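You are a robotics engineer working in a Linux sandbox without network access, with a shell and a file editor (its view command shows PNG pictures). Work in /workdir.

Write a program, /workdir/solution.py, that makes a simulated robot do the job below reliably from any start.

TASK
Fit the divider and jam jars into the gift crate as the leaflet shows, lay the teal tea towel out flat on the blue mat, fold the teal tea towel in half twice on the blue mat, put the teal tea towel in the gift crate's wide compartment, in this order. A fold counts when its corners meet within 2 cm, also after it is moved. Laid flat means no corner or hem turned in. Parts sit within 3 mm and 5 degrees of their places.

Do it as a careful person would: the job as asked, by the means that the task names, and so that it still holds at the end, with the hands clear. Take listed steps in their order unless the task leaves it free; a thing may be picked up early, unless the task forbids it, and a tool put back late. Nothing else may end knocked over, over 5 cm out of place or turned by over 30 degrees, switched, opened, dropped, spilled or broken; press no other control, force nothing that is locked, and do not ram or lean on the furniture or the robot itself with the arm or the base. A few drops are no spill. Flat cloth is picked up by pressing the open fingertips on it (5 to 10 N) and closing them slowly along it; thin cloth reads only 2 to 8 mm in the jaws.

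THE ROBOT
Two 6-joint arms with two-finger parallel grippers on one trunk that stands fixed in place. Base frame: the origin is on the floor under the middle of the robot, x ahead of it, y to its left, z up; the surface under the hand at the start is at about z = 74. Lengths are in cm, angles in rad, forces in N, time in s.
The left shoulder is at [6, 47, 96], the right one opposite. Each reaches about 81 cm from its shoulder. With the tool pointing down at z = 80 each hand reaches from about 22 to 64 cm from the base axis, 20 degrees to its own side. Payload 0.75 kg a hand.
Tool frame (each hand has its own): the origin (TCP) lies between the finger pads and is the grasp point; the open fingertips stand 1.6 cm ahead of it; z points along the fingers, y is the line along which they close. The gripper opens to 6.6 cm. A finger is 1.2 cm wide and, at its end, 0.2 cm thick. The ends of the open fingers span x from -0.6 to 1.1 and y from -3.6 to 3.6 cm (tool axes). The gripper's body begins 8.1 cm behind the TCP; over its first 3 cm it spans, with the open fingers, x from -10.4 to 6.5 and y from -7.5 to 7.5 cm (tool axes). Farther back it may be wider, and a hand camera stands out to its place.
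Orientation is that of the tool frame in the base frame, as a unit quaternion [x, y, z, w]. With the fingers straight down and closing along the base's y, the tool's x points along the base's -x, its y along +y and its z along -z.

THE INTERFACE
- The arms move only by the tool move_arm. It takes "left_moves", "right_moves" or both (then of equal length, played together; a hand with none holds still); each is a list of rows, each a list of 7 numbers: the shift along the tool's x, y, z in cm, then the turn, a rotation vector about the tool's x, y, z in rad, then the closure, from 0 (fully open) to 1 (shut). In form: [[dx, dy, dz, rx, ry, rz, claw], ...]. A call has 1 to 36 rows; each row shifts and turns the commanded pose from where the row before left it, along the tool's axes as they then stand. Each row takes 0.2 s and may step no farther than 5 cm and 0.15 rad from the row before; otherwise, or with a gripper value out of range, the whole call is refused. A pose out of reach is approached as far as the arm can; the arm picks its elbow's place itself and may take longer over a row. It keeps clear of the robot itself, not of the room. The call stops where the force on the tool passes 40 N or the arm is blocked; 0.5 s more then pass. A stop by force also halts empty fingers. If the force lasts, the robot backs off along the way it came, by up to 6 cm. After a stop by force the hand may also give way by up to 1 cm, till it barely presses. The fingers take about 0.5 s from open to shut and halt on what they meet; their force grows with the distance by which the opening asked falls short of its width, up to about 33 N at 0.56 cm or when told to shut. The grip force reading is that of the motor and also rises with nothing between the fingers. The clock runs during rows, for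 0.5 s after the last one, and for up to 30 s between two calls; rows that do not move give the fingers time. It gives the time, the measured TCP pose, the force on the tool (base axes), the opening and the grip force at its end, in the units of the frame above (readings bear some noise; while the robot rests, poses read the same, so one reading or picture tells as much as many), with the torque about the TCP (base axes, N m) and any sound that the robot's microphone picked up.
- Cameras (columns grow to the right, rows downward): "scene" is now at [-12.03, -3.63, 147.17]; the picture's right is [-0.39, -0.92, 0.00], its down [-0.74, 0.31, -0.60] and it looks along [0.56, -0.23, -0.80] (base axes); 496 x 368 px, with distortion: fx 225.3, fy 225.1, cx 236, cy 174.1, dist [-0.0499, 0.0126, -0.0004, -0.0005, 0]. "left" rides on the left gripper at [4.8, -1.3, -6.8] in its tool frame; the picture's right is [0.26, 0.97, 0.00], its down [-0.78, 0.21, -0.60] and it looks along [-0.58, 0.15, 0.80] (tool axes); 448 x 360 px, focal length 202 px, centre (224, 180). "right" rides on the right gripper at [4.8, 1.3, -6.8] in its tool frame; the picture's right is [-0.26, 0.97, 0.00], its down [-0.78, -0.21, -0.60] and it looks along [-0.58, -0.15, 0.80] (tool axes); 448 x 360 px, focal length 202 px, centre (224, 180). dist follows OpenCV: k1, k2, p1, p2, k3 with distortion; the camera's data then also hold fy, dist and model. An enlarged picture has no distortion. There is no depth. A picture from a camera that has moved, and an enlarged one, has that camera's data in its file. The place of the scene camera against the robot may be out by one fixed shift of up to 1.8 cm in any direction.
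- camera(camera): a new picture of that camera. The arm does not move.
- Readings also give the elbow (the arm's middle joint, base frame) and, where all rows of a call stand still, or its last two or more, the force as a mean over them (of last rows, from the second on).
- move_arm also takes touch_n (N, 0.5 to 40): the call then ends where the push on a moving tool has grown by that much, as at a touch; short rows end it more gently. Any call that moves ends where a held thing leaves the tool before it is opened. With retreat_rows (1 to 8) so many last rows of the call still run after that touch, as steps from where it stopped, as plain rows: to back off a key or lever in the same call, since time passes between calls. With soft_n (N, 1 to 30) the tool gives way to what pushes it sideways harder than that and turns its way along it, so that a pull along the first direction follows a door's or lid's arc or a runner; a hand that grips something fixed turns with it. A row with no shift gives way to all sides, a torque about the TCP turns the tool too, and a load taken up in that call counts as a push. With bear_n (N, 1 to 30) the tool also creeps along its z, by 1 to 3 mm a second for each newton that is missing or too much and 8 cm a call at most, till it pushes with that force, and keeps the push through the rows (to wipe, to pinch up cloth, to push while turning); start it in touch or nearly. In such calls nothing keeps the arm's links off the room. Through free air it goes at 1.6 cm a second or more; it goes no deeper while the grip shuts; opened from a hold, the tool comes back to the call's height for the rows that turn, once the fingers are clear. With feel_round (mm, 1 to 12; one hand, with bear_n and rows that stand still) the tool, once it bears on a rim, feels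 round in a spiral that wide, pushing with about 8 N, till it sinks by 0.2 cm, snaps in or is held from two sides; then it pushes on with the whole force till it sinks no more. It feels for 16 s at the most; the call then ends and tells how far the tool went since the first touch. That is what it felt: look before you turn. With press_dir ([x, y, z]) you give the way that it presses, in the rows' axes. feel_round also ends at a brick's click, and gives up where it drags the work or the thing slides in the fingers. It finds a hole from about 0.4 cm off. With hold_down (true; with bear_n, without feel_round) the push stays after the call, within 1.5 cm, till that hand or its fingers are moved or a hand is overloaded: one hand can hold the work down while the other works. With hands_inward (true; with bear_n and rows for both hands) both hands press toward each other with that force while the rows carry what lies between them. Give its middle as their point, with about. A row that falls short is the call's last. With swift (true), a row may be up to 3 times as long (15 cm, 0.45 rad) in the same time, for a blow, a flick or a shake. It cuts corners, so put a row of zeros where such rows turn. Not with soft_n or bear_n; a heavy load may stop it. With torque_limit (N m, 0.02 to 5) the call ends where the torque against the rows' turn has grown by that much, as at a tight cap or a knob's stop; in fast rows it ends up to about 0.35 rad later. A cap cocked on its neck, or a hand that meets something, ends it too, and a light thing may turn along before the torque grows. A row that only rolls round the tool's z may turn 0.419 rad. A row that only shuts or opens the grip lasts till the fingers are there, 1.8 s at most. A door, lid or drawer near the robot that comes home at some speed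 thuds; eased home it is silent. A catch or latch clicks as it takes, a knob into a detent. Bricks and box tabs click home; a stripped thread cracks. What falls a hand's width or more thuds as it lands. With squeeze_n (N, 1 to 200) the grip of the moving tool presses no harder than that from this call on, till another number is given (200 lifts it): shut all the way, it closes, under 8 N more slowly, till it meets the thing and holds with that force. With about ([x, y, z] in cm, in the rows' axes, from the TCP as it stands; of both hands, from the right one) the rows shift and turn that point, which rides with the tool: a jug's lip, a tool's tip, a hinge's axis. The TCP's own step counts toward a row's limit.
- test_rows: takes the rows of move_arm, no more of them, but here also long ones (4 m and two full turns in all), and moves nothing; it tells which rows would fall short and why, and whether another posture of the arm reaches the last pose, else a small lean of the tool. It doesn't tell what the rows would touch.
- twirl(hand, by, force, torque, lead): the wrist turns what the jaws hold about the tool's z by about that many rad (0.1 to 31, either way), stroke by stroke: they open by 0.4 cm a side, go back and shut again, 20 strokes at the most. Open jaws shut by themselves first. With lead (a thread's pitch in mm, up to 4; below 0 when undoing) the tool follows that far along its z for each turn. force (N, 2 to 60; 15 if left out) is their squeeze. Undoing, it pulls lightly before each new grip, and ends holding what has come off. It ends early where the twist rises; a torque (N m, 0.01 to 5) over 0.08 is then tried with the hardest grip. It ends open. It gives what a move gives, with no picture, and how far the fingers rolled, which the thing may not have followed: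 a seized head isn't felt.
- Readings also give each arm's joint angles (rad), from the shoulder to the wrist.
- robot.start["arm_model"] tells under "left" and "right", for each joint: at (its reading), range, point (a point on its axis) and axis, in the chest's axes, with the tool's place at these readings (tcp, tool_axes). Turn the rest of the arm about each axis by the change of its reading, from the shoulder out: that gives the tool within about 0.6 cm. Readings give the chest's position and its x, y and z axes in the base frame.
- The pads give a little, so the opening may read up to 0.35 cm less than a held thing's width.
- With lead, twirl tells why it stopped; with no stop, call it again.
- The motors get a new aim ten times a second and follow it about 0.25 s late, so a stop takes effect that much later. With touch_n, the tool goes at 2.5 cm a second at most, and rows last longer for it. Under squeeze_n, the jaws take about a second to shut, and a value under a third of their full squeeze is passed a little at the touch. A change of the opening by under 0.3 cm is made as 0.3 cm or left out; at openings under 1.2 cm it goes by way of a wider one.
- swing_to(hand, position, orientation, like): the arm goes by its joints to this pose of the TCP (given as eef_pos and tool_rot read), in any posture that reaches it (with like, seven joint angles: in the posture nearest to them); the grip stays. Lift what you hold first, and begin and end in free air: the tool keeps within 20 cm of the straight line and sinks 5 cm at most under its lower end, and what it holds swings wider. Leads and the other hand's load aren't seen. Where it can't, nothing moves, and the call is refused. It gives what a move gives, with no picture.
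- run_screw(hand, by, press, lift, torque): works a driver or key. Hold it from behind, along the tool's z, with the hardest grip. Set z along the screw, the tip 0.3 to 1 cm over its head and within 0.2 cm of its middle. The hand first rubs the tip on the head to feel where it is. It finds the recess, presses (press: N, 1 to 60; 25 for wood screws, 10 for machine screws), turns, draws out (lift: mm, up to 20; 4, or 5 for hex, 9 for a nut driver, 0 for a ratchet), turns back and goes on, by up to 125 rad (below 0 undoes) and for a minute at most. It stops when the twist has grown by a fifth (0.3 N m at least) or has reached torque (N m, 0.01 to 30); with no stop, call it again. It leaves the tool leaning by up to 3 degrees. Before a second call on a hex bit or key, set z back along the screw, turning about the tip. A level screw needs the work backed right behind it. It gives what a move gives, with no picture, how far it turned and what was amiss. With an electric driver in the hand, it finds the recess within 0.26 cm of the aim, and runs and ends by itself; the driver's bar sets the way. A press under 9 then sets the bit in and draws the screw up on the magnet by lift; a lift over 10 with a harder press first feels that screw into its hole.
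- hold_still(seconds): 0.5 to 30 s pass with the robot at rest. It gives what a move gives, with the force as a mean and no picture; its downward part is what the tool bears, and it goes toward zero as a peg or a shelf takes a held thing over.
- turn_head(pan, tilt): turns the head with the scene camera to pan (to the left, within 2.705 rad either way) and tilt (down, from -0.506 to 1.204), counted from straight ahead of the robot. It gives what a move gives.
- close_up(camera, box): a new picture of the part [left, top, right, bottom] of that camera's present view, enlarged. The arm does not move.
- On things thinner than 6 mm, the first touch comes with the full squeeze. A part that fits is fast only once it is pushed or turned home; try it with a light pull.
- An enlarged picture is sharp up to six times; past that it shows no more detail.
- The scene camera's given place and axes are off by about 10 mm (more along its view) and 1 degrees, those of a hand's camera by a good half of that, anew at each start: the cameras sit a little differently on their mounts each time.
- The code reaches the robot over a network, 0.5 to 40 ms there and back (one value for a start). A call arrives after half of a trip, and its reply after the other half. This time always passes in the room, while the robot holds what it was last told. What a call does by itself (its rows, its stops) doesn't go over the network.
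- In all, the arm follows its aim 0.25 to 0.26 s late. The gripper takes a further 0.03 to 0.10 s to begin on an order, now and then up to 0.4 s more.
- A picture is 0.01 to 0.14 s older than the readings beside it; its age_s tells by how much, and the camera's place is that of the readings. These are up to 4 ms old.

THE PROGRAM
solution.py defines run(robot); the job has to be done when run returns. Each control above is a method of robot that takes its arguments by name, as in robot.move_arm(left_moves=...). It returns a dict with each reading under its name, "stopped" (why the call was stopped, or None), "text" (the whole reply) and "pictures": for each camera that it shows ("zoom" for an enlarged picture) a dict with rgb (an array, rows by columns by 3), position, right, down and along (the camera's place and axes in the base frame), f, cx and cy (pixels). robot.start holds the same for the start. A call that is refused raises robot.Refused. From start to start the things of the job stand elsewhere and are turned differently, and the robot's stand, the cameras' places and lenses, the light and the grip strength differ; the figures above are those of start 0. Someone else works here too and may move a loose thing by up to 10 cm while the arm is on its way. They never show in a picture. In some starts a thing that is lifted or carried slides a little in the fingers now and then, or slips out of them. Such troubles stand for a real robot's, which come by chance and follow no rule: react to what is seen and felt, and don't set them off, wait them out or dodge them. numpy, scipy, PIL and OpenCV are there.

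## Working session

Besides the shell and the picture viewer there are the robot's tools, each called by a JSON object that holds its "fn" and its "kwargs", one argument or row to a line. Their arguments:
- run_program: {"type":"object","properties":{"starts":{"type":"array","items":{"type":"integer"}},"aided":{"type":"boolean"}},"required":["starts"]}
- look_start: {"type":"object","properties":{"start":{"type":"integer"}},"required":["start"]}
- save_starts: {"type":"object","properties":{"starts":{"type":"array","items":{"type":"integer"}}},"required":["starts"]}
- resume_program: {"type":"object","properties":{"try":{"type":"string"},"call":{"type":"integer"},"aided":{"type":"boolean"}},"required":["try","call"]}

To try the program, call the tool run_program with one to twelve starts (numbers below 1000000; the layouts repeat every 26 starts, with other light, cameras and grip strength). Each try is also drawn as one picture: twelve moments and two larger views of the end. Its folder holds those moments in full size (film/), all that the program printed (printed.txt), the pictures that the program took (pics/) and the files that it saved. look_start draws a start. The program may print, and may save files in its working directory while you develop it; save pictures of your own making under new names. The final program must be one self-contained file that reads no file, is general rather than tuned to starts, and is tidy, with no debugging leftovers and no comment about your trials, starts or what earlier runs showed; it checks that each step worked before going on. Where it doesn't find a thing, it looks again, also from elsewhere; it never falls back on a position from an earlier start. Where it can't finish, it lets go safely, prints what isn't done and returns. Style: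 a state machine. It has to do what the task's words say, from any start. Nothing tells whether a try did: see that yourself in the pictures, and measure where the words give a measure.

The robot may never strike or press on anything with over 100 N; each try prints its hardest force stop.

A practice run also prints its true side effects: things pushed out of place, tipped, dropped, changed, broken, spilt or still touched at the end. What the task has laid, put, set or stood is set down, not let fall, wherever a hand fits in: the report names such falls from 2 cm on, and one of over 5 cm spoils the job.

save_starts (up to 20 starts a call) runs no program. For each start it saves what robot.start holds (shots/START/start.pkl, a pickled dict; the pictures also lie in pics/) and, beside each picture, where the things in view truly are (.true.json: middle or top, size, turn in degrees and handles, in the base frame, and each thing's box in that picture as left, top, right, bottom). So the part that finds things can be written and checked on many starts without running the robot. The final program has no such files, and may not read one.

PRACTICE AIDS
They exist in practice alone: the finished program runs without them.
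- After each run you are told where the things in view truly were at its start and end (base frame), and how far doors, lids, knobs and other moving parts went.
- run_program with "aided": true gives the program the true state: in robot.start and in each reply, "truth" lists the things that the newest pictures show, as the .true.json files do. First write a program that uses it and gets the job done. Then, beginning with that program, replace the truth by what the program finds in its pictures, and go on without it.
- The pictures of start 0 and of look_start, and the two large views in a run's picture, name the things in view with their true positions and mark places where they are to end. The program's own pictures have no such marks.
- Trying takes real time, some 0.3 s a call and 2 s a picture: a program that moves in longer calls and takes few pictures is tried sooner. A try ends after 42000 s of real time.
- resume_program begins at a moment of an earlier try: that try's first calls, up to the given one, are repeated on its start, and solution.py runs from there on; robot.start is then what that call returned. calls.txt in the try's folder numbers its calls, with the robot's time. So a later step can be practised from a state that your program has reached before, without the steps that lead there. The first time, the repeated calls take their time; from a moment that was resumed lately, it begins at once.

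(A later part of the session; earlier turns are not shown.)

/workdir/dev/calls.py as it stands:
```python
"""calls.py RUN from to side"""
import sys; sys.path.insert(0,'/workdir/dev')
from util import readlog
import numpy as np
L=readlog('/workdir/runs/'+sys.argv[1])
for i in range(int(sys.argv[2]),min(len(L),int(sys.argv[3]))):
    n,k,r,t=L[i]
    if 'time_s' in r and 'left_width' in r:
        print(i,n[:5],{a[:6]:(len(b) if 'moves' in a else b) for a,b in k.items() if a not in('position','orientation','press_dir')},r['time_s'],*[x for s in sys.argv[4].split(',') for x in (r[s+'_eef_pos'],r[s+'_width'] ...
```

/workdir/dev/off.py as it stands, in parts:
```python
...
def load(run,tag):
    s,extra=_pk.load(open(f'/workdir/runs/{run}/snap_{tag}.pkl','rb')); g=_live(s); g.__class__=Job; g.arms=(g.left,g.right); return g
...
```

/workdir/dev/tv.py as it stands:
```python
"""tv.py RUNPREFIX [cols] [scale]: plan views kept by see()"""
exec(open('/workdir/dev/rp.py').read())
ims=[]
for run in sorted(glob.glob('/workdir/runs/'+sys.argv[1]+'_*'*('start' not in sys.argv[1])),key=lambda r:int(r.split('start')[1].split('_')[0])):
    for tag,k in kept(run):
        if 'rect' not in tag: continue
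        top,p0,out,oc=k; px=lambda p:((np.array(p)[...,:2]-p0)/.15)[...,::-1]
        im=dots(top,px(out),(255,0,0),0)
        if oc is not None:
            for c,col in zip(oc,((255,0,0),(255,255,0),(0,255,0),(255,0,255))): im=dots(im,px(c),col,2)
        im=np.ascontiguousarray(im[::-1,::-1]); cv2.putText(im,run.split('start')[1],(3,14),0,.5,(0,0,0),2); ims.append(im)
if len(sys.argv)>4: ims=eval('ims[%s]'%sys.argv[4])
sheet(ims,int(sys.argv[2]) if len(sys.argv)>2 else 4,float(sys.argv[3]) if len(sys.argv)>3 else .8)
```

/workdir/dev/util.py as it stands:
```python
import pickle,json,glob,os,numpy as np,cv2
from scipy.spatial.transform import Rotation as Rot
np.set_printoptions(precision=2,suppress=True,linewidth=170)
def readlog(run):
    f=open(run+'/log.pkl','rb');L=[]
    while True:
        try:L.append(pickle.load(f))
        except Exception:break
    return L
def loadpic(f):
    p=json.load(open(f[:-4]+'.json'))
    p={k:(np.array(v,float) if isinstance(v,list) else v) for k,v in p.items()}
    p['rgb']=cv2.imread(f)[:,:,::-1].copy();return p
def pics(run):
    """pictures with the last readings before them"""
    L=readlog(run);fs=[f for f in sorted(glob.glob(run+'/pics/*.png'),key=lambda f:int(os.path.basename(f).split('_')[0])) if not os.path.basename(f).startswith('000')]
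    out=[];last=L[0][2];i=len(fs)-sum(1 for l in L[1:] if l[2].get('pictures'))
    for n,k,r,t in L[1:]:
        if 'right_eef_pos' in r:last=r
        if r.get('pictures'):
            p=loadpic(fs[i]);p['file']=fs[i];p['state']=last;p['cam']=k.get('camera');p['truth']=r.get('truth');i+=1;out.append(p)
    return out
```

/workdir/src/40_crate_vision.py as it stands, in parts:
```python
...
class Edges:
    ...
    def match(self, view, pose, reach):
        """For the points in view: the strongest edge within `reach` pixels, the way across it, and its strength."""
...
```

```bash
cd /workdir; cat src/90_main.py; cat dev/full.py dev/res.py dev/mk.sh
```

```text
# ---------------------------------------------------------------- the job

STEPS = ("fit the divider", "fit the jars", "lay the towel out flat", "fold the towel", "fold the towel again",
         "put the towel in the crate")

# state: (how often it may be entered, the state that follows when it runs into trouble)
STATES = {"set_up": (3, "set_up"),
          "leaflet": (3, "leaflet"),
          "check_crate": (24, "check_crate"),
          "place_divider": (8, "check_crate"),
          "place_jars": (12, "check_crate"),
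          "check_towel": (24, "check_towel"),
          "spread": (6, "check_towel"),
          "first_fold": (3, "check_towel"),
          "second_fold": (4, "check_towel"),
          "put_away": (4, "check_towel"),
          "check_packed": (3, "check_packed")}


class Job(Folder):
    """The state machine. The checking states look at what has been done so far and name the step that is due."""

    def __init__(self, robot):
        super().__init__(robot)
        self.visits, self.done = dict.fromkeys(STATES, 0), 0

    def due(self, done, state):
        self.done = done
        return state

    def set_up(self):
        self.park(opening=FULL_OPENING)
        self.aim_head((-0.05, -0.15, 0.05)[self.visits["set_up"] - 1])
        for arm in self.arms:
            self.calibrate(arm)
            self.park(arm)
        self.recentre()
        return "leaflet"

    def leaflet(self):
        self.read_plan()
        return "check_crate"

    def check_crate(self):
        self.survey_crate()
        if self.divider is None:
            raise Retry("the divider is not in view")
        self.divider_fitted = abs(self.divider.p[0] - SLOT_X) < 0.4 and abs(self.divider.yaw) < 0.03
        if not self.divider_fitted:
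            return self.due(0, "place_divider")
        if self.loose_jars():
            return self.due(1, "place_jars")
        return self.due(2, "check_towel")

    def place_divider(self):
        self.fit_divider()
        return "check_crate"

    def place_jars(self):
        for colour in self.loose_jars():
            if colour not in self.lids:
                raise Retry(f"the {colour} jar is not in view")
            self.fit_jar(colour)
        return "check_crate"

    def check_towel(self):
        cloth = self.survey_towel()
        if self.done >= 4 and cloth.is_folded(2):
            return self.due(5, "put_away")
        if self.done >= 3 and cloth.is_folded(1):
            return self.due(4, "second_fold")
        if cloth.is_flat():
            return self.due(3, "first_fold")
        if self.done >= 3: return None  # DBG
        return self.due(2, "spread")

    def spread(self):
        self.spread_further()
        return "check_towel"

    def first_fold(self):
        self.fold_lengthwise()
        return "check_towel"

    def second_fold(self):
        self.fold_crosswise()
        return "check_towel"

    def put_away(self):
        self.survey_crate()
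        self.stow()
        return "check_packed"

    def check_packed(self):
        self.park()
        self.survey_crate()
        stowed = self.search(self.shows_stowed_towel, self.crate.p[:2], (20, 20), (TABLE_Z, TABLE_Z + LID_TOP))
        dbg_crate(self)  # DBG
        return self.due(1 if self.loose_jars() else 6 if stowed else 5, None)

    def let_go_safely(self):
        if self.held:
            self.put_back()
        elif self.done >= 2:
            self.put_cloth_down()

    def work(self):
        state = "set_up"
        state = getattr(self, 'first_state', state)  # DBG
        while state and self.visits[state] < STATES[state][0]:
            dbg_state(self, state)  # DBG
            if state == getattr(self, 'until', 0): return  # DBG
            self.visits[state] += 1
            try:
                state = getattr(self, state)()
            except (Retry, self.robot.Refused) as trouble:
                print(f"{state}: {trouble}")
                dbg('RETRY', state, trouble)  # DBG
                if getattr(self, 'once', 0): return  # DBG
                self.let_go_safely()
                state = STATES[state][1]
        self.park(opening=FULL_OPENING)
        print("Not done: " + ", ".join(STEPS[self.done:]) if self.done < len(STEPS) else "Done.")


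def run(robot):
    Job(robot).work()
def run(robot):
    Job(_Log(robot)).work()
def run(robot):
    A=open('/workdir/tmp/run').readline().split()[2:]
    g,g.first_state=last(robot,Job); g.visits=dict.fromkeys(STATES,0)
    d={'spread':2,'first_fold':3,'second_fold':4,'put_away':5}
    if g.first_state in d: g.done,g.first_state=d[g.first_state],'check_towel'
    elif not hasattr(g,'done'): g.done=0
    g.once='once' in A; g.halt='halt' in A; [exec(a,globals(),dict(g=g)) for a in A if '=' in a]; g.work()
#!/bin/bash
# mk.sh eN [extra files]
cd /workdir; e=$1; shift; cat src/[0-9]*.py dev/logwrap.py "$@" dev/$e.py > solution.py
```

```bash
cd /workdir; cat src/60_towel_vision.py; cat dev/sum.sh; grep -n "" runs/189_start15/dbg.txt | sed -n '/check_towel/,$p' | cut -c1-220
```

```text
# ---------------------------------------------------------------- the towel as seen from above

TOWEL = np.array([45.0, 33.0])
CLOTH_Z = TABLE_Z + 0.1
CHECK, STRIPE = 5.85, 2.0
FIRST_STRIPE = {True: 5.6, False: 4.05}
QUADRANTS = np.array([[1, 1], [-1, 1], [-1, -1], [1, -1]])


def is_teal(rgb):
    r, g, b = np.moveaxis(rgb, -1, 0)
    return (g - r > 0.3 * g) & (np.abs(g - b) < 0.45 * (g - r)) & (g > 40)


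def teal_at(view, points):
    pixels = view.project(points)
    return is_teal(view.sample(cv2.GaussianBlur(view.rgb, (0, 0), 0.7), pixels)) & view.sees(pixels)


def rumpled_share(teal, pitch):
    """The share of the cloth on this raster in which the checks do not keep to straight rows and columns."""
    shares = []
    for angle in range(-12, 13):
        checks = ndimage.rotate(opened(teal, 1), angle, order=0)
        cloth = closed(checks, 1.6 / pitch)
        regular = np.outer(*(checks.sum(axis=k) > 0.4 * cloth.sum(axis=k) for k in (1, 0)))
        shares.append(opened((regular != checks) & cloth, 1).sum() / max(cloth.sum(), 1))
    return min(shares)


class Corner:
    """A point of the outline that looks like a corner of the towel. `sides` lead away from it, backward and forward
    along the outline; `hems` tells for each whether it is white, as two of the towel's four edges are."""

    def __init__(self, index, p, sides, score, hems):
        self.index, self.p, self.sides, self.score, self.hems = index, p, sides, score, hems
        self.inward = unit(sides.sum(axis=0))


class Cloth:
    """The towel's mask and outline (anticlockwise, a point every STEP cm) on a raster of the table top."""
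    PITCH, STEP = 0.15, 0.25

    def __init__(self, points, top, mask):
        self.points, self.mask, self.teal = points, mask, is_teal(top)
        self.top = top  # DBG
        self.tealness = (top[..., 1] - top[..., 0]) / (top[..., 1] + 1)
        self.outline = self.trace()

    def trace(self):
        contour = max(cv2.findContours(self.mask.astype(np.uint8), cv2.RETR_EXTERNAL, cv2.CHAIN_APPROX_NONE)[0], key=len)
        line = ndimage.gaussian_filter1d(self.points[contour[:, 0, 1], contour[:, 0, 0]], 1.0, axis=0, mode="wrap")
        if cv2.contourArea(line.astype(np.float32), oriented=True) < 0:
            line = line[::-1]
        run = np.cumsum(np.linalg.norm(line - np.roll(line, 1, axis=0), axis=1))
        return np.array([np.interp(np.arange(0, run[-1], self.STEP), run, v, period=run[-1]) for v in line.T]).T

    def sample(self, image, xy):
        cells = np.moveaxis((np.asarray(xy) - self.points[0, 0]) / self.PITCH, -1, 0)
        return ndimage.map_coordinates(image.astype(np.float32), cells, order=1)

    def surroundings(self):
        """The middle and half size of a box around the cloth."""
        low, high = self.outline.min(axis=0), self.outline.max(axis=0)
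        return (low + high) / 2, (high - low) / 2 + 6

    def reach_along(self, starts, way):
        """How far the cloth's edge lies beyond these points."""
        steps = np.arange(-6, 10, 0.1)
        inside = self.sample(self.mask, starts[:, None] + steps[:, None] * way) > 0.5
        return float(np.median(np.where(inside, steps, steps[0]).max(axis=1)))

    def corners(self):
        """The outline's sharp points, those whose checks run as at a corner of the towel first."""
        back, ahead = (unit(np.roll(self.outline, k * int(2.5 / self.STEP), axis=0) - self.outline) for k in (1, -1))
        bend = wrap(np.arctan2(*ahead.T[::-1]) - np.arctan2(*-back.T[::-1]))
        peaks = np.flatnonzero((bend > 0.7) & (bend == ndimage.maximum_filter1d(bend, int(4 / self.STEP), mode="wrap")))
        return sorted((self.corner_at(k) for k in peaks), key=lambda corner: -corner.score)

    def corner_near(self, xy):
        corner = min(self.corners(), key=lambda corner: dist(corner.p, xy), default=None)
        if corner is None or dist(corner.p, xy) > 5:
            raise Retry("a corner of the towel is not where it was")
        return corner

    def corner_at(self, index):
        p, n = self.outline[index], len(self.outline)
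        sides = np.array([unit(self.outline[(index + k * int(3.5 / self.STEP)) % n]
                               - self.outline[(index + k * int(0.75 / self.STEP)) % n]) for k in (-1, 1)])
        grid = plan_points((3.4, 3.4), (3.2, 3.2), 0.2)
        best = (-1.0, None)
        for turns in itertools.product((-0.2, 0, 0.2), repeat=2):
            axes = np.array([along(heading(side) + a) for side, a in zip(sides, turns)])
            patch = self.sample(np.clip(self.tealness, 0.15, 0.5), p + grid @ axes)
            for hems, *scales in itertools.product(itertools.product((True, False), repeat=2), *[(0.85, 1.0)] * 2):
                stripes = [np.abs(wrap((grid[..., k] / scales[k] - FIRST_STRIPE[hems[k]]) * 2 * np.pi / CHECK))
                           < np.pi * STRIPE / CHECK for k in (0, 1)]
                score = -np.corrcoef(patch.ravel(), (stripes[0] | stripes[1]).ravel())[0, 1]
                best = max(best, (score - 0.15 * np.abs(turns).sum() - 0.3 * (2 - sum(scales)), hems))
        return Corner(index, p, sides, *best)

    def rectangle(self, size=None):
        """The level pose (x along the longer side) and size of the rectangle that fits the outline best."""
        middle, sides, angle = cv2.minAreaRect(self.outline.astype(np.float32))
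        yaw = np.radians(angle) + np.pi / 2 * (sides[1] > sides[0])

        def misfit(x):
            local = level_pose(x[:2], x[2]).inv()(at(self.outline, TABLE_Z))[:, :2]
            return np.max(np.abs(local) - (x[3:] if size is None else size) / 2, axis=1)

        x = least_squares(misfit, np.r_[middle, yaw, max(sides), min(sides)], loss="cauchy", f_scale=0.3).x
        return level_pose(x[:2], x[2]), x[3:]

    def quad(self, way):
        """The outermost points [near, far] at the start and at the end of the cloth, which runs along `way`."""
        return np.array([[self.outline[np.argmax(self.outline @ (end * way + side * across(way)))]
                          for side in (-1, 1)] for end in (-1, 1)])

    def flaw(self, pose, size):
        """How far at the most the outline and this rectangle stray from each other."""
        local = pose.inv()(at(self.outline, TABLE_Z))[:, :2]
        corners = np.linalg.norm(local[:, None] - QUADRANTS * size / 2, axis=-1).min(axis=0)
        return max(np.abs(np.max(np.abs(local) - size / 2, axis=1)).max(), corners.max() - 0.3)

    def edges(self):
        """The lengths of its two ends and of its two sides, and how far it is from being a rectangle."""
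        pose, size = self.rectangle()
        quad = self.quad(along(pose.yaw))
        return [dist(*end) for end in quad], [dist(*side) for side in quad.swapaxes(0, 1)], self.flaw(pose, size)

    def is_flat(self):
        ends, sides, flaw = self.edges()
        return min(ends) > TOWEL[1] - 0.8 and min(sides) > TOWEL[0] - 1.8 and flaw < 1.6

    def is_folded(self, times):
        """Corners that miss each other make the folded towel longer or wider by half of their gap."""
        ends, sides, flaw = self.edges()
        return abs(max(ends) - TOWEL[1] / 2) < 1.2 and abs(max(sides) - TOWEL[0] / times) < 1.4 and flaw < 1.6


def find_cloth(view, mat, centre, half):
    """The towel within centre ± half: its teal checks, with the white between and around them."""
    pitch = Cloth.PITCH
    points = plan_points(centre, half, pitch)
    pixels = view.project(at(points, CLOTH_Z))
    seen, top = view.sees(pixels), view.sample(cv2.GaussianBlur(view.rgb, (0, 0), 0.7), pixels)
    teal = opened(is_teal(top) & seen, 2)
    if not teal.any():
        return None
    beyond = np.max(np.abs(view.onto(pixels) - mat) - MAT_HALF, axis=-1)
    on_mat, on_table = (beyond < -0.3) & seen, (beyond > 0.3) & seen
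    near = ndimage.distance_transform_edt(~teal) * pitch < np.where(on_mat, 2.8, 1.7)
    near &= ~has_colour(top, *WOOD[:2], 0.35)
    bare = (on_table & ~near & is_pale(top)).astype(np.float32)
    table, weight = (cv2.blur(image, (80, 80)) for image in (top[..., 1] * bare, bare))
    mask = closed(teal | near & (top[..., 1] * weight > 1.14 * table), 1.5 / pitch)
    if np.any(on_mat & ~near):
        blueness = (top[..., 2] - top[..., 1]) / (top[..., 2] + top[..., 1] + 1)
        limit = (np.median(blueness[on_mat & ~near]) + np.median(blueness[mask])) / 2
        mask = np.where(on_mat, near & (blueness < limit), mask & (blueness < limit))
    mask = closed(mask, 2) | closed(mask, 2.5 / pitch) & on_table
    labels, count = ndimage.label(opened(ndimage.binary_fill_holes(mask), 2))
    mask = labels == np.argmax(np.bincount(labels[teal], minlength=count + 2)[1:]) + 1
    return Cloth(points, top, mask) if mask.sum() * pitch ** 2 > 10 else None
#!/bin/bash
for d in /workdir/runs/$1*; do echo -n "${d##*/}: "; grep -E "^STATE (spread|first|second|put)|RETRY|SLIDE|STOP.*(force|block)|seated False|second look|^T [0-9]+ (see|stowed).*gaps \[[0-9]\.|stowed\?|^pinch 0" $d/dbg.txt | sed -E 's/^T [0-9]+ see.*gaps //; s/^T [0-9]+ stowed.*gaps/END/; s/STATE //; s/, /,/g; s/^pinch ([0-9.]+).*/w\1/' | cut -c1-70 | tr '\n' ';'; echo " jarF=$(grep -c 'jar False' $d/dbg.txt)"; done
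83:STATE check_towel 197
84:SNAP 197 call 197
85:T 200 see w 6.59 5.29 top 79.3 open 0.37 [[54.6, 1.9, 74.1], [67.5, 13.2, 74.1], [27.9, 21.2, 74.1], [34.3, 10.1, 74.1]] gaps [12.8]
86:  rect [48.14 17.54] 3.02 [39.06 15.83] flaw 7.43
87:  edges [ 6.1 10.1] [41.6 36.3] 7.4
88:  view
89:STATE spread 200
90:SNAP 200 call 200
91:  strayed 0.0
92:pinch left 1.49 [-0.01  0.31  0.13] lean 0.00
93:  hand 
94:STATE check_towel 208
95:SNAP 208 call 208
96:T 211 see w 1.51 5.29 top 78.6 open 0.48 [[54.7, 1.8, 74.1], [67.4, 13.2, 74.1], [27.7, 21.4, 74.1], [35.5, -0.6, 74.1]] gaps []
97:  rect [46.49 15.51] 0.26 [38.21 22.06] flaw 8.29
98:  edges [23.4 10.1] [37.9 34.1] 8.3
99:  view
100:STATE spread 211
101:SNAP 211 call 211
102:  strayed 0.0
103:pinch right 0.21 [ 0.34 -0.14  0.04] lean 0.36
104:  hand 
105:pinch left 4.01 [-0.29 -1.84  3.72] lean 0.42
106:  hand 
107:RETRY spread the towel is not in the fingers
108:STATE check_towel 227
109:SNAP 227 call 227
110:T 231 see w 0.0 4.03 top 78.6 open 0.48 [[54.7, 1.8, 74.1], [67.4, 13.2, 74.1], [27.7, 21.4, 74.1], [35.1, 0.5, 74.1]] gaps []
111:  rect [46.6  15.78] 0.2 [38.78 21.51] flaw 8.11
112:  edges [21.9 10.1] [38.  34.2] 8.1
113:  view
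114:STATE spread 231
115:SNAP 231 call 231
116:STOP stopped in row 20 (right hand): the force on the tool passed its limit at 50 N (the readings are from after th [3.67]
117:  strayed 0.0
118:STOP stopped in row 4 (right hand): the force on the tool passed its limit at 64 N (the readings are from after the [3.89]
119:pinch right 0.0 [-2.65 -4.56 -0.11] lean 0.46
120:RETRY spread it found no way there; nothing moved
121:STATE check_towel 236
122:SNAP 236 call 236
123:T 239 see w 0.0 0.0 top 78.6 open 0.48 [[54.7, 1.8, 74.1], [67.4, 13.2, 74.1], [27.7, 21.4, 74.1], [35.1, 0.5, 74.1]] gaps []
124:  rect [46.58 15.78] 0.2 [38.78 21.51] flaw 8.11
125:  edges [22.1 10.1] [37.8 34.2] 8.1
126:  view
127:STATE spread 239
128:SNAP 239 call 239
129:  strayed 0.0
130:pinch right 0.0 [-0.23 -8.97 -0.09] lean 0.46
131:RETRY spread it found no way there; nothing moved
132:STATE check_towel 244
133:SNAP 244 call 244
134:T 248 see w 0.0 0.0 top 78.6 open 0.48 [[54.7, 1.8, 74.1], [67.4, 13.2, 74.1], [27.7, 21.4, 74.1], [35.1, 0.5, 74.1]] gaps []
135:  rect [46.62 15.76] 0.2 [38.8  21.46] flaw 8.02
136:  edges [22.3  9.9] [37.8 34.5] 8.0
137:  view
138:STATE spread 248
139:SNAP 248 call 248
140:  strayed 0.0
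141:pinch right 2.31 [11.91 -4.79  4.18] lean 0.46
142:  hand 
143:RETRY spread the towel is not in the fingers
144:STATE check_towel 255
145:SNAP 255 call 255
146:T 258 see w 0.0 0.0 top 78.6 open 0.48 [[54.7, 1.8, 74.1], [67.4, 13.2, 74.1], [27.7, 21.4, 74.1], [35.1, 0.5, 74.1]] gaps []
147:  rect [46.59 15.78] 0.2 [38.76 21.52] flaw 7.99
148:  edges [21.8 10. ] [37.9 34.5] 8.0
149:  view
150:STATE spread 258
151:SNAP 258 call 258
152:  strayed 0.0
153:pinch right 0.21 [0.59 0.69 0.05] lean 0.46
154:  hand 
155:pinch left 3.99 [-0.77 -2.05  4.01] lean 0.42
156:  hand 
157:RETRY spread the towel is not in the fingers
158:STATE check_towel 274
159:SNAP 274 call 274
160:T 278 see w 0.0 4.01 top 78.6 open 0.48 [[54.9, 1.8, 74.3], [67.4, 13.2, 74.1], [27.7, 21.4, 74.1], [35.3, 1.5, 74.1]] gaps []
161:  rect [47.01 15.76] 0.13 [39.49 20.69] flaw 7.07
162:  edges [18.   8.3] [36.8 38.3] 7.1
163:  view
```

```bash
cd /workdir; python3 dev/calls.py 189_start15 211 262 left,right | cut -c1-230; python3 dev/tv.py 189_start15 4 0.6
```

```text
212 move_ {'right_': 21} 301.6 [29.63, 58.42, 105.24] 1.51 0.0 [-8.4, -4.1, -6.8] [35.2, 2.84, 78.4] 3.99 0.0 [2.0, 4.5, 3.4]  
214 move_ {'right_': 2} 302.7 [29.63, 58.42, 105.24] 1.51 0.0 [-8.1, -3.5, -6.9] [35.37, 2.84, 76.8] 3.99 0.0 [3.0, 5.5, 4.2]  
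215 move_ {'right_': 24, 'bear_n': 5} 308.1 [29.63, 58.42, 105.24] 1.51 0.1 [-8.4, -5.1, -7.6] [35.56, 4.66, 75.99] 0.21 30.6 [-7.4, -19.7, 9.1]  
216 swing {'hand': 'right'} 308.9 [29.63, 58.42, 105.24] 1.51 0.1 [-9.1, -4.1, -6.3] [35.38, 4.86, 77.7] 0.21 31.1 [2.1, 2.2, -6.9]  
219 move_ {'left_m': 36} 316.8 [49.56, 16.53, 88.98] 4.01 0.1 [-12.6, 11.4, 0.9] [35.32, 4.84, 77.73] 0.21 30.4 [0.6, -0.2, -7.3]  
220 move_ {'left_m': 12} 319.7 [54.96, 5.0, 79.61] 4.01 0.2 [3.6, -3.0, 4.2] [35.23, 4.76, 77.69] 0.21 30.7 [0.7, 1.3, -5.9]  
221 move_ {'left_m': 3} 320.4 [54.98, 4.98, 79.62] 4.01 0.0 [3.5, -3.0, 4.3] [35.23, 4.76, 77.69] 0.21 31.2 [1.9, 1.8, -5.3]  
222 move_ {'left_m': 24, 'bear_n': 5} 321.2 [54.99, 4.97, 79.53] 4.01 0.1 [2.6, -2.3, 4.8] [35.23, 4.76, 77.69] 0.21 30.8 [1.5, 1.0, -6.3]  
223 swing {'hand': 'left'} 322.1 [55.65, 6.09, 77.06] 4.01 0.1 [4.6, -4.6, 3.8] [35.23, 4.76, 77.69] 0.21 31.1 [0.6, 0.9, -6.3]  
226 move_ {'right_': 6} 323.5 [55.65, 6.1, 77.01] 4.01 0.1 [4.6, -5.2, 2.7] [35.46, 4.59, 78.52] 0.21 30.8 [7.1, 15.9, -4.7]  
227 move_ {'right_': 5} 325.5 [55.65, 6.08, 77.03] 4.01 0.1 [4.9, -4.9, 3.0] [35.38, 4.58, 78.45] 4.03 0.0 [9.0, 17.6, -4.1]  
228 move_ {'left_m': 36, 'right_': 36} 333.2 [38.47, 42.47, 99.9] 0.0 23.2 [13.3, -2.5, 1.9] [27.78, -56.55, 109.38] 4.03 0.1 [-5.7, 4.7, -7.2]  
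229 move_ {'left_m': 14, 'right_': 14} 336.6 [30.24, 58.48, 104.9] 0.0 23.3 [-9.4, -4.3, -7.1] [27.78, -56.55, 109.38] 4.03 0.0 [-6.1, 4.9, -8.0]  
232 move_ {'right_': 21} 341.9 [30.22, 58.52, 104.89] 0.0 23.3 [-3.8, -1.3, -3.3] [32.39, -0.61, 76.34] 3.67 0.1 [6.3, 17.9, -4.3] stopped in row 20 (right hand): the force on the t stopped in row 20 (right hand): the force on the
234 move_ {'right_': 9} 343.2 [30.22, 58.51, 104.89] 0.0 23.3 [-4.4, -0.5, -3.6] [32.2, -0.86, 76.23] 3.89 0.1 [2.7, 15.2, 26.4] stopped in row 4 (right hand): the force on the to stopped in row 4 (right hand): the force on the to
235 move_ {'right_': 24, 'bear_n': 5} 348.5 [30.22, 58.5, 104.89] 0.0 23.2 [-4.0, -0.2, -2.3] [32.7, 1.44, 75.9] 0.0 24.2 [-7.5, -23.2, 9.5]  stops so far: 2, the hardest at 64 N
236 move_ {'left_m': 24, 'right_': 24} 353.9 [29.6, 58.22, 105.29] 0.0 23.3 [5.6, 3.2, -2.0] [25.1, -58.4, 114.71] 0.0 24.4 [-6.0, 4.4, -10.3]  stops so far: 2, the hardest at 64 N
239 move_ {'right_': 22} 358.4 [29.6, 58.23, 105.3] 0.0 23.1 [6.3, 1.7, -2.5] [22.65, -11.61, 79.99] 3.99 0.0 [-2.4, -11.1, 3.6]  stops so far: 2, the hardest at 64 N
241 move_ {'right_': 24} 363.8 [29.6, 58.23, 105.3] 0.0 23.3 [7.1, 2.3, -1.7] [34.55, -3.9, 75.94] 4.03 0.9 [-1.7, 8.6, 12.9]  stops so far: 2, the hardest at 64 N
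242 move_ {'right_': 24, 'bear_n': 5} 369.2 [29.59, 58.22, 105.32] 0.0 23.1 [6.9, 1.7, -2.6] [35.13, -2.96, 75.91] 0.0 22.1 [-7.5, -17.7, 9.1]  stops so far: 2, the hardest at 64 N
243 move_ {'left_m': 36, 'right_': 36} 372.4 [29.49, 58.16, 105.37] 0.0 23.9 [3.3, 1.2, -4.9] [42.41, 1.75, 109.06] 0.0 21.3 [-5.3, -6.1, -1.2]  stops so far: 2, the hardest at 64 N
244 move_ {'left_m': 7, 'right_': 7} 374.4 [29.49, 58.16, 105.37] 0.0 23.1 [3.5, 2.3, -5.0] [42.98, -20.02, 106.45] 0.0 21.9 [12.1, 11.1, 6.2]  stops so far: 2, the hardest at 64 N
247 move_ {'right_': 13} 377.6 [29.49, 58.16, 105.37] 0.0 23.7 [2.8, 1.5, -4.8] [48.13, -1.18, 80.48] 3.99 0.1 [-15.5, -18.7, 0.3]  stops so far: 2, the hardest at 64 N
249 move_ {'right_': 15} 378.6 [29.49, 58.16, 105.37] 0.0 23.3 [2.3, 2.4, -4.3] [48.64, -0.77, 82.99] 3.99 0.1 [-4.7, -6.7, -2.1]  stops so far: 2, the hardest at 64 N
250 move_ {'right_': 24, 'bear_n': 5} 382.0 [29.49, 58.16, 105.37] 0.0 23.3 [2.3, 3.0, -4.3] [47.23, 1.1, 80.16] 2.31 0.0 [-13.6, -17.3, 1.4]  stops so far: 2, the hardest at 64 N
251 swing {'hand': 'right'} 384.3 [29.49, 58.16, 105.37] 0.0 23.4 [2.4, 1.8, -5.0] [47.75, -12.85, 75.91] 2.31 0.5 [14.3, 12.1, -0.8]  stops so far: 2, the hardest at 64 N
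254 move_ {'left_m': 23, 'right_': 23} 389.5 [29.51, 58.01, 105.59] 0.0 23.1 [-2.1, -0.2, -7.1] [27.8, -60.14, 101.66] 0.0 23.1 [0.9, -0.3, -7.5]  stops so far: 2, the hardest at 64 N
257 move_ {'right_': 22} 395.2 [29.5, 58.02, 105.59] 0.0 23.5 [-2.5, 0.5, -7.7] [35.53, 3.42, 77.92] 3.99 0.1 [2.7, 6.2, 4.0]  stops so far: 2, the hardest at 64 N
259 move_ {'right_': 2} 396.4 [29.5, 58.02, 105.6] 0.0 24.3 [-1.6, -0.1, -7.7] [35.36, 4.29, 77.16] 3.99 0.1 [-8.4, -18.9, 4.3]  stops so far: 2, the hardest at 64 N
260 move_ {'right_': 24, 'bear_n': 5} 401.8 [29.51, 58.02, 105.6] 0.0 23.1 [-1.9, 0.3, -7.1] [35.94, 6.66, 76.05] 0.21 31.1 [-8.2, -22.4, 9.7]  stops so far: 2, the hardest at 64 N
261 swing {'hand': 'right'} 402.6 [29.51, 58.02, 105.6] 0.0 23.0 [-2.3, -0.4, -7.8] [35.15, 5.83, 77.66] 0.21 31.2 [8.6, 22.7, -6.3]  stops so far: 2, the hardest at 64 N
```

View /workdir/tmp/m.png

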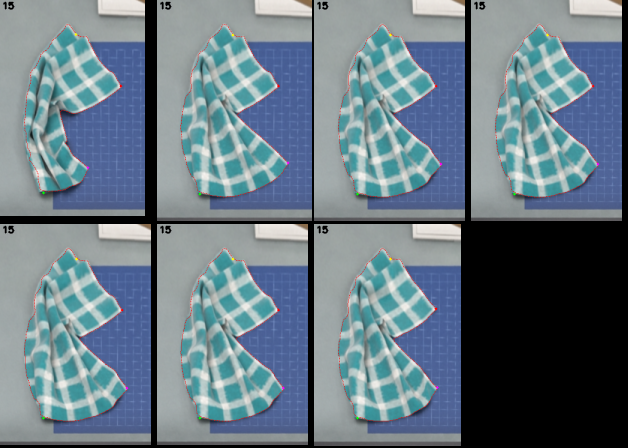

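```bash
cd /workdir; cat dev/calls.py; cat dev/off.py; python3 - <<'E'
import pickle
L=pickle.load(open('/workdir/runs/189_start15/log.pkl','rb'))
print(type(L),len(L))
E
```

```text
"""calls.py RUN from to side"""
import sys; sys.path.insert(0,'/workdir/dev')
from util import readlog
import numpy as np
L=readlog('/workdir/runs/'+sys.argv[1])
for i in range(int(sys.argv[2]),min(len(L),int(sys.argv[3]))):
    n,k,r,t=L[i]
    if 'time_s' in r and 'left_width' in r:
        print(i,n[:5],{a[:6]:(len(b) if 'moves' in a else b) for a,b in k.items() if a not in('position','orientation','press_dir')},r['time_s'],*[x for s in sys.argv[4].split(',') for x in (r[s+'_eef_pos'],r[s+'_width'],r[s+'_finger_force'],r[s+'_ft_force'])],(r['stopped'] or '')[:50],r['text'].split('\n')[-1][:120] if 'head pan' not in r['text'].split('\n')[-1] else '')
"""offline: exec this, then g=load(run,tag)"""
import os,glob
os.makedirs('/workdir/tmp/off',exist_ok=True); os.chdir('/workdir/tmp/off')
exec(''.join(open(f).read() for f in sorted(glob.glob('/workdir/src/[0-9]*.py'))+['/workdir/dev/logwrap.py','/workdir/dev/tw.py']))
def load(run,tag):
    s,extra=_pk.load(open(f'/workdir/runs/{run}/snap_{tag}.pkl','rb')); g=_live(s); g.__class__=Job; g.arms=(g.left,g.right); return g
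def keeps(f):
    with open(f,'rb') as h:
        while True:
            try: yield _pk.load(h)
            except EOFError: return
def unpack(d):
    v=View(d); v.clear=d['clear'].astype(np.float32); return v
<class 'tuple'> 4
```

```bash
cd /workdir; cat > dev/txt.py <<'E'
"""txt.py RUN i j ...: the non-reading lines of replies"""
import sys,re; sys.path.insert(0,'/workdir/dev')
from util import readlog
L=readlog('/workdir/runs/'+sys.argv[1])
for i in map(int,sys.argv[2:]):
    n,k,r,t=L[i]
    print(i,n,'stopped=',r.get('stopped'),'|',' / '.join(l for l in r.get('text','').split('\n') if not re.match(r'(left|right|chest|head|time)[_ ]',l)))
E
python3 dev/txt.py 189_start15 219 220 221 222 223 226 227 228 229 232; python3 - <<'E'
import sys; sys.path.insert(0,'/workdir/dev')
from util import readlog
L=readlog('/workdir/runs/189_start15')
print(L[220][2].keys()); print(L[220][2]['text'])
E
```

```text
219 move_arm stopped= None | 
220 move_arm stopped= None | 
221 move_arm stopped= None | 
222 move_arm stopped= None | 
223 swing_to stopped= None | 
226 move_arm stopped= None | 
227 move_arm stopped= None | 
228 move_arm stopped= None | 
229 move_arm stopped= None | 
232 move_arm stopped= stopped in row 20 (right hand): the force on the tool passed its limit at 50 N (the readings are from after the stop); the commanded pose is now the measured one | stops so far: 1, the hardest at 50 N / stopped in row 20 (right hand): the force on the tool passed its limit at 50 N (the readings are from after the stop); the commanded pose is now the measured one
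dict_keys(['stopped', 'text', 'time_s', 'left_eef_pos', 'left_tool_rot', 'left_ft_force', 'left_torque', 'left_width', 'left_finger_force', 'left_joint angles', 'left_elbow', 'left hand out of reach, approached as far as the arm can', 'right_eef_pos', 'right_tool_rot', 'right_ft_force', 'right_torque', 'right_width', 'right_finger_force', 'right_joint angles', 'right_elbow', "left joints allow a turn about the tool's z of", 'chest position', 'chest axes', 'head pan, tilt', 'truth', 'pictures'])
time_s: 319.7
left_eef_pos: [54.96, 5.0, 79.61]
left_tool_rot: [0.969, -0.12, 0.216, 0.003]
left_ft_force: [3.6, -3.0, 4.2]
left_torque: [0.14, 0.24, 0.09]
left_width: 4.01
left_finger_force: 0.2
left_joint angles: [0.789, 1.033, 0.0, 0.826, -0.321, 0.951, -2.457]
left_elbow: [26.32, 26.61, 106.19]
left hand out of reach, approached as far as the arm can: row 12 (row 12: the arm would meet the other arm; short by 1.3 cm and 0.0 rad)
right_eef_pos: [35.23, 4.76, 77.69]
right_tool_rot: [-0.048, 0.982, 0.024, 0.18]
right_ft_force: [0.7, 1.3, -5.9]
right_torque: [-0.12, 0.15, -0.14]
right_width: 0.21
right_finger_force: 30.7
right_joint angles: [1.155, 0.946, 0.0, 1.051, -0.367, 0.967, 1.241]
right_elbow: [17.19, -21.5, 108.7]
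left joints allow a turn about the tool's z of: [0.524, -5.411]
chest position: [0.0, -0.01, 96.0]
chest axes: [[1.0, 0.0, 0.0], [0.0, 1.0, 0.0], [0.0, 0.0, 1.0]]
head pan, tilt: [-0.052, 0.902]
```

```bash
cd /workdir; cat > dev/txt.py <<'E'
"""txt.py RUN i j ...: the non-reading lines of replies"""
import sys,re; sys.path.insert(0,'/workdir/dev')
from util import readlog
L=readlog('/workdir/runs/'+sys.argv[1])
for i in (map(int,sys.argv[2:]) if sys.argv[2:] else range(len(L))):
    n,k,r,t=L[i]
    s=' / '.join(l for l in r.get('text','').split('\n') if not re.match(r'(left|right)_|(left|right) joints allow|(chest|head|time)[_ ]|stops so far',l))
    if sys.argv[2:] or (s and n in('move_arm','swing_to')): print(sys.argv[1],i,n,'|',s[:330])
E
python3 dev/txt.py 189_start15 | head -40; for s in 14 16 17 18 20 21 23 24 25 1 10; do python3 dev/txt.py 189_start$s | grep "out of reach" | cut -c1-260; done
```

```text
189_start15 124 move_arm | stopped in row 7 (right hand): the held thing left the tool; the commanded pose is now the measured one
189_start15 220 move_arm | left hand out of reach, approached as far as the arm can: row 12 (row 12: the arm would meet the other arm; short by 1.3 cm and 0.0 rad)
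189_start15 221 move_arm | left hand out of reach, approached as far as the arm can: row 1 (row 1: the arm would meet the other arm; short by 0.9 cm and 0.0 rad)
189_start15 222 move_arm | left hand out of reach, approached as far as the arm can: row 1 (row 1: the arm would meet the robot's body; short by 0.0 cm and 0.0 rad)
189_start15 226 move_arm | right hand out of reach, approached as far as the arm can: row 4 (row 4: the arm would meet the other arm; short by 0.3 cm and 0.07 rad)
189_start15 232 move_arm | stopped in row 20 (right hand): the force on the tool passed its limit at 50 N (the readings are from after the stop); the commanded pose is now the measured one
189_start15 234 move_arm | right hand out of reach, approached as far as the arm can: row 4 (row 4: the arm would meet the robot's body; short by 1.4 cm and 0.017 rad) / stopped in row 4 (right hand): the force on the tool passed its limit at 64 N (the readings are from after the stop); the commanded pose is now the measured one
189_start15 239 move_arm | right hand out of reach, approached as far as the arm can: row 16 (row 16: the arm would meet the robot's body; short by 0.5 cm and 0.0 rad)
189_start15 243 move_arm | right hand out of reach, approached as far as the arm can: row 13 (row 13: the arm is stretched; short by 1.1 cm and 0.017 rad)
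189_start15 247 move_arm | right hand out of reach, approached as far as the arm can: row 9 (row 9: joint 2 at its end (1 is at the shoulder); short by 2.7 cm and 0.017 rad)
189_start15 249 move_arm | right hand out of reach, approached as far as the arm can: row 2 (row 2: joint 2 at its end (1 is at the shoulder); short by 0.6 cm and 0.017 rad)
189_start15 250 move_arm | right hand out of reach, approached as far as the arm can: row 14 (row 14: joint 2 at its end (1 is at the shoulder); short by 0.0 cm and 0.0 rad)
189_start15 265 move_arm | left hand out of reach, approached as far as the arm can: row 12 (row 12: the arm would meet the other arm; short by 2.9 cm and 0.0 rad)
189_start15 266 move_arm | left hand out of reach, approached as far as the arm can: row 1 (row 1: the arm would meet the other arm; short by 0.9 cm and 0.0 rad)
189_start15 267 move_arm | left hand out of reach, approached as far as the arm can: row 1 (row 1: the arm would meet the robot's body; short by 0.0 cm and 0.0 rad)
```

```bash
cd /workdir; cat src/50_packer.py; sed -n '1,60p' runs/189_start21/dbg.txt | cut -c1-200
```

```text
# ---------------------------------------------------------------- divider and jars

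GRIP_DEPTH = 1.5
JAR_WIDTH, JAR_LIFT = 4.3, 8.0
DIVIDER_TILT = -0.15


def divider_pose(x, y, foot, tilt):
    """The divider's top face when the middle of its foot is at this height and this far from its place."""
    return Pose([SLOT_X + x, y, foot], rot_y(tilt)) @ Pose(DIVIDER[2] * UP)


class Packer(Rig):
    """Fits the parts into the crate with the right hand. Their poses (top faces) are kept in the crate's frame."""

    def __init__(self, robot):
        super().__init__(robot)
        self.plan = self.crate = self.divider = self.held = self.origin = None
        self.lids, self.divider_fitted = {}, False

    # -- looking

    def read_plan(self):
        self.park(self.right)
        for y in (-15, -40, 10, 35):
            self.plan = self.plan or read_leaflet(self.survey(self.mat + [30, y], (5, 30), (TABLE_Z, TABLE_Z + 22)))
        self.plan = self.plan or self.search(read_leaflet, self.mat + [30, -15], (5, 45), (TABLE_Z, TABLE_Z + 22))
        if not self.plan:
            raise Retry("the leaflet could not be read")

    def survey_crate(self):
        """Finds the crate and its parts; what the head cannot make out is looked for from the hand."""
        self.park(self.right)
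        guesses = self.search(guess_crate, np.array([48, -20]), (28, 55))
        if self.crate:
            guesses = [guess for guess in guesses if abs(wrap(guess.yaw - self.crate.yaw)) < np.pi / 4] + [self.crate]
        if not guesses:
            raise Retry("the crate is not in view")
        view = self.survey(guesses[0].p[:2], (23, 23), (TABLE_Z, TABLE_Z + LID_TOP))
        crate = fit_crate(view, guesses, 1.6, 0.35) or fit_crate(self.look_over(self.right, guesses[0].p[:2]), guesses, 1.6, 0.35)
        if crate is None:
            raise Retry("the crate could not be made out")
        lids = {colour: crate @ lid for colour, lid in self.lids.items() if shows_lid(view, colour, crate @ lid)}
        lids |= find_lids(view, crate)
        divider = crate @ self.divider if self.divider_fitted else find_divider(view, crate)
        if divider is None or len(lids) < len(POCKETS):
            dbg('crate second look', divider, list(lids), keep=(view, crate))  # DBG
            other = self.look_over(self.right, crate.p[:2])
            lids, divider = find_lids(other, crate) | lids, divider or find_divider(other, crate)
        self.crate, self.divider = crate, divider and crate.inv() @ divider
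        self.lids = {colour: crate.inv() @ lid for colour, lid in lids.items()}
        if not self.sight_crate(view, 0.8) and not self.sight_crate(self.look_over(self.right, crate.p[:2]), 0.7):
            self.crate = None
            raise Retry("the crate could not be made out")
        self.lids = {colour: self.crate.inv() @ lid for colour, lid in lids.items()}

    def crate_in(self, view, least):
        for lid in self.lids.values():
            view.hide((self.crate @ lid)(JAR_BODY))
        if self.divider:
            view.hide((self.crate @ self.divider)(DIVIDER_BODY))
        crate = fit_crate(view, [self.crate], 0.8, least)
        dbg('crate', '%.2f' % fit_crate.share, crate and self.crate.inv()(crate.p), keep=fit_crate.share < 0.7 and (view, self.crate))  # DBG
        return crate

    def sight_crate(self, view, least=0.6):
        """Corrects the crate's pose from a picture; one from the hand makes it right for the arm's present posture."""
        crate = self.crate_in(view, least)
        self.crate = crate or self.crate
        return crate is not None

    def place_of(self, colour):
        return Pose(at(POCKETS[self.plan.index(colour)], LID_TOP))

    def loose_jars(self):
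        """The jars that are not in their pockets, the one nearest to the rack first; those not seen come last."""
        loose = [c for c in self.plan if c not in self.lids or dist(self.lids[c].p, self.place_of(c).p) > 0.8]
        return sorted(loose, key=lambda c: self.lids[c].p[0] if c in self.lids else np.inf)

    # -- holding

    def grasp_for(self, places, turns):
        """The tool's pose against a part's top face that best reaches it at all these places; the fingers close
        across the crate, turned from that by one of `turns`."""
        options = []
        for yaw, lean in itertools.product(np.add.outer([-np.pi / 2, np.pi / 2], turns).ravel(), np.arange(-0.4, 0.41, 0.05)):
            R = pointing_down(yaw, lean * along(yaw))
            grasp = Pose(-GRIP_DEPTH * UP - FINGERTIP * R[:, 2], R)
            margin = min(self.right.margin(self.crate @ place @ grasp) for place in places)
            options.append((min(margin, 0.25) - 0.5 * abs(lean) - 0.1 * abs(np.cos(yaw)) + 0.01 * margin, margin, grasp))
        _, margin, grasp = max(options, key=lambda option: option[0] - 10 * (option[1] < 0.02))
        if margin < 0.02:
            raise Retry("a part is out of reach")
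        return grasp

    def approach(self, pose, opening):
        self.go(self.right, pose.raised(8), pose.raised(4), opening=opening)
        return self.look(self.right)

    def take(self, part, grasp, width):
        """Grips the part whose top face is at this pose."""
        arm = self.right
        stopped = self.go(arm, (part @ grasp).raised(1.2), step=1.2) or self.go(arm, part @ grasp, step=0.6)
        if not stopped:
            self.grip([arm], 0)
        dbg('take', arm.width, arm.pose.p - arm.goal.p, stopped)  # DBG
        if stopped or abs(arm.width - width) > 0.35:
            self.let_go(width + 1.2)
            raise Retry("the grip missed")
        self.held, self.origin = arm.pose.inv() @ part, self.crate.inv() @ part

    @property
    def carried(self):
        """The held part's pose in the crate's frame."""
        return self.crate.inv() @ self.right.pose @ self.held

    def check_hold(self):
        if self.right.width < 0.5:
            dbg('SLIP', self.carried.p)  # DBG
            self.held = None
            raise Retry("a part slipped out of the fingers")

    def carry(self, *places, step, free=True):
        """Takes the held part through these poses."""
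        stopped = self.go(self.right, *(self.crate @ place @ self.held.inv() for place in places), step=step, free=free)
        self.check_hold()
        if stopped and free:
            raise Retry("a part met something on its way")

    def lift(self, top):
        self.carry(Pose(at(self.carried.p, top), self.carried.R), step=1.2)

    def sweep(self, place, way):
        """Slides the held part to this pose, pushing on along `way` while friction holds it back; gives the last aim."""
        for extra in np.arange(0.3, 1.31, 0.2):
            aim = place.shifted(np.multiply(way, extra))
            self.carry(aim, step=0.15, free=False)
            if (self.carried.p - place.p) @ way > -0.05:
                break
        dbg('sweep', extra, self.carried([0, 0, -4.8]) - [SLOT_X, 0, 0], self.right.force)  # DBG
        return aim

    def seat(self, force, lowest):
        """Presses the held part down for as long as it sinks, or to about `lowest`; gives its top's height."""
        for _ in range(8):
            before = self.carried.p[2]
            self.press(self.right, force, np.zeros((8, 3)), [0] * 8)
            self.check_hold()
            if self.carried.p[2] > before - 0.1 or self.carried.p[2] < lowest:
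                break
        return self.carried.p[2]

    def ease_off(self, height):
        self.jump(self.right, self.right.pose.raised(height))

    def let_go(self, opening):
        self.grip([self.right], opening, count=3, wait=1)
        self.held = None
        self.ease_off(0.8)
        self.go(self.right, self.right.pose.raised(6), step=1.5)

    def put_back(self):
        """Sets the held part down where it was taken from; the divider goes in askew, to clear the walls."""
        place = self.origin if self.right.width > 2 else Pose(self.origin.p * [1, 0, 1], rot_z(0.2))
        self.lift(place.p[2] + JAR_LIFT)
        self.carry(place.raised(JAR_LIFT), place.raised(1), step=1.5)
        self.seat(4, place.p[2] - 0.2)
        self.let_go(self.right.width + 1.2)

    # -- the divider

    def insert_divider(self, side):
        """Lands the divider on the nearer posts, slides one end to its wall so that the other clears the rim,
        and sweeps the low edge across until it catches in both slots."""
        self.lift(DIVIDER_TOP + 6.4)
        self.carry(divider_pose(0.75, -0.15 * side, 6.5, DIVIDER_TILT), step=1.0)
        self.divider = self.carried
        self.sight_crate(self.look(self.right))
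        self.carry(divider_pose(0.75, -0.15 * side, 4.7, DIVIDER_TILT), step=0.4)
        posts = self.seat(5, DIVIDER_TOP + 2) - DIVIDER[2]
        dbg('landed', self.carried([0, 0, -4.8]) - [SLOT_X, 0, 0])  # DBG
        self.ease_off(0.2)
        aim = self.sweep(divider_pose(0.7, 0.25 * side, posts - 0.05, DIVIDER_TILT), [0, side, 0])
        self.carry(aim.raised(-0.4), step=0.15, free=False)
        foot = self.carried.p[2] - DIVIDER[2]
        dbg('sweep drop %.2f' % (posts - foot))  # DBG
        seated = foot > posts - 0.75 and self.sweep_into_slots(min(posts, foot))
        dbg('seated', seated, self.carried.p)  # DBG
        if not seated:
            self.ease_off(0.5)
            self.level_divider()
        return seated

    def sweep_into_slots(self, foot):
        self.carry(divider_pose(0.6, 0, foot - 0.4, DIVIDER_TILT), step=0.15, free=False)
        self.sweep(divider_pose(-0.25, 0, foot - 0.6, DIVIDER_TILT), [-1, 0, 0])
        self.carry(divider_pose(-0.4, 0, foot - 1.0, 0), divider_pose(-0.15, 0, foot - 1.4, 0), step=0.15, free=False)
        return self.seat(5, DIVIDER_TOP - 0.3) < DIVIDER_TOP + 0.7

    def level_divider(self):
        """Presses the divider on the crate's end wall, which levels it if it has turned in the fingers."""
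        ledge = divider_pose(CRATE_WALL / 2 - CRATE_HALF[0] - SLOT_X, 0, CRATE_RIM, 0)
        self.lift(ledge.p[2] + 3.5)
        self.carry(ledge.raised(3.5), step=1.0)
        self.carry(ledge.raised(0.6), step=0.4, free=False)
        self.seat(5, ledge.p[2] - 0.5)
        dbg('levelled', self.carried.p - ledge.p)  # DBG
        self.ease_off(0.5)

    def fit_divider(self):
        grasp = self.grasp_for([self.divider, divider_pose(0, 0, CRATE_FLOOR, 0), divider_pose(0, 0, 7, DIVIDER_TILT)], [0.0])
        view = self.approach(self.crate @ self.divider @ grasp, 3.2)
        if not shows_divider(view, self.crate @ self.divider) or not self.sight_crate(view):
            raise Retry("the divider is not where it was")
        self.take(self.crate @ self.divider, grasp, DIVIDER[0] - 0.1)
        self.held = Pose(self.held.p * [1, 0, 1], grasp.R.T)
        if not any(self.insert_divider(side) for side in getattr(self, 'sides', (1, -1) * 2)):
            raise Retry("the divider does not go into its slots")
        self.let_go(2.6)

    # -- the jars

    def lid_offset(self, view, colour):
        """How much higher than reckoned the held lid shows in the hand's picture."""
        reckoned = self.right.pose @ self.held
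        lid = fit_lid(view, colour, reckoned, np.outer(np.arange(-1.6, 0.8, 0.1), UP), (0.02, 0.1, 0.3))
        dbg('held', lid and (self.right.pose.inv() @ lid).p, '%.2f' % fit_lid.share, keep=lid is None and (view, self.crate))  # DBG
        return lid and lid.p[2] - reckoned.p[2]

    def follow_slide(self, colour, offset):
        """Looks whether the jar has slid down in the fingers since its lid had this offset, and allows for that."""
        view = self.look(self.right)
        now = self.lid_offset(view, colour)
        if None not in (now, offset) and now < offset - 0.35:
            dbg('SLIDE %.2f' % (now - offset))  # DBG
            self.held = self.held @ Pose((now - offset) * UP)
        return view

    def insert_jar(self, colour, aim, offset):
        """Lowers the jar onto its pocket and presses lightly; if it stays on the rim it is lifted again."""
        self.carry(aim.raised(3.6), step=1.0)
        view = self.follow_slide(colour, offset)
        view.hide((self.right.pose @ self.held)(JAR_BODY))
        if not self.crate_in(view, 0.25):
            raise Retry("the crate is not where it was")
        self.carry(aim.raised(2.8), step=0.4)
        self.carry(aim.raised(1.7), step=0.3, free=False)
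        dbg('over', self.carried([0, 0, -6.8]) - at(self.place_of(colour).p, 0.6))  # DBG
        seated = self.seat(3, LID_TOP) < LID_TOP + 0.6
        if not seated:
            self.ease_off(0.6)
            self.lift(LID_TOP + 4.4)
        dbg('jar', seated)  # DBG
        return seated

    def fit_jar(self, colour):
        place, lid = self.place_of(colour), self.lids[colour]
        grasp = self.grasp_for([pose.raised(h) for pose in (lid, place) for h in (0, JAR_LIFT)], np.linspace(-0.6, 0.6, 5))
        if not self.sight_crate(self.approach(self.crate @ place @ grasp, 5.8)):
            raise Retry("the crate is not where it was")
        lid = standing_lid(self.approach(self.crate @ lid @ grasp, 5.8), colour, self.crate @ lid, 0.9, 0.05)
        if lid is None:
            raise Retry(f"the {colour} jar is not where it was")
        self.take(lid, grasp, JAR_WIDTH)
        del self.lids[colour]
        offset = self.lid_offset(self.look(self.right), colour)
        self.lift(LID_TOP + JAR_LIFT)
        self.carry(place.raised(JAR_LIFT), step=2.5)
        self.follow_slide(colour, offset)
        if not any(self.insert_jar(colour, place.shifted([0, y, 0]), offset) for y in (0, -0.17, 0.17, -0.33)):
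            raise Retry(f"the {colour} jar does not go into its pocket")
        self.lids[colour] = place
        self.let_go(5.3)
STATE set_up 0
SNAP 0 call 0
cal 9 0.61
cal 9 0.51
STATE leaflet 42
SNAP 42 call 42
STATE check_crate 44
SNAP 44 call 44
crate 0.97 [0. 0. 0.]
STATE place_divider 47
SNAP 47 call 47
crate 1.00 [-0.04  0.38  0.07]
take 1.12 [-0.03 -0.07 -0.04] None
crate 0.99 [-0.03 -0.11  0.07]
landed [ 0.82 -0.1   2.3 ]
sweep 0.5 [0.62 0.3  2.3 ] [-17.3  -5.   14.3]
sweep drop 0.01
sweep 1.3 [-0.07  0.52  2.25] [ -7.1 -15.5  18.8]
seated False [-7.57 -0.2   6.8 ]
levelled [ 0.   -0.04 -0.32]
crate 0.99 [ 0.02 -0.    0.03]
landed [0.91 0.2  2.55]
sweep 0.3 [ 0.75 -0.35  2.58] [15.5  5.6 -4.9]
sweep drop 0.21
sweep 0.9000000000000001 [-0.26  0.21  2.03] [-11.2 -12.4  12.6]
seated False [-7.82  0.    6.68]
levelled [-0.05 -0.02 -0.42]
crate 1.00 [-0.25  0.07 -0.01]
landed [0.87 0.14 2.43]
sweep 0.3 [0.59 0.56 2.42] [-14.4  -5.8   2.8]
sweep drop 0.30
sweep 0.9000000000000001 [-0.22  0.59  1.95] [-14.7 -15.5  10.7]
seated False [-7.77  0.38  6.65]
levelled [-0.03  0.02 -0.51]
crate 0.99 [-0.22  0.14  0.01]
landed [1.   0.25 2.34]
sweep 0.3 [ 0.72 -0.3   2.31] [15.2  5.4 -5.1]
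sweep drop 0.19
sweep 0.9000000000000001 [-0.28  0.26  1.86] [-14.4 -15.5  10.2]
seated False [-7.83  0.    6.56]
levelled [-0.09  0.03 -0.55]
RETRY place_divider the divider does not go into its slots
STATE check_crate 156
SNAP 156 call 156
crate 0.98 [-0.  0. -0.]
STATE place_divider 159
SNAP 159 call 159
RETRY place_divider the divider is not where it was
STATE check_crate 161
SNAP 161 call 161
crate 0.98 [-0. -0.  0.]
STATE place_divider 164
SNAP 164 call 164
RETRY place_divider the divider is not where it was
STATE check_crate 166
SNAP 166 call 166
crate 0.99 [ 0.  0. -0.]
STATE place_divider 169
SNAP 169 call 169
RETRY place_divider the divider is not where it was
```

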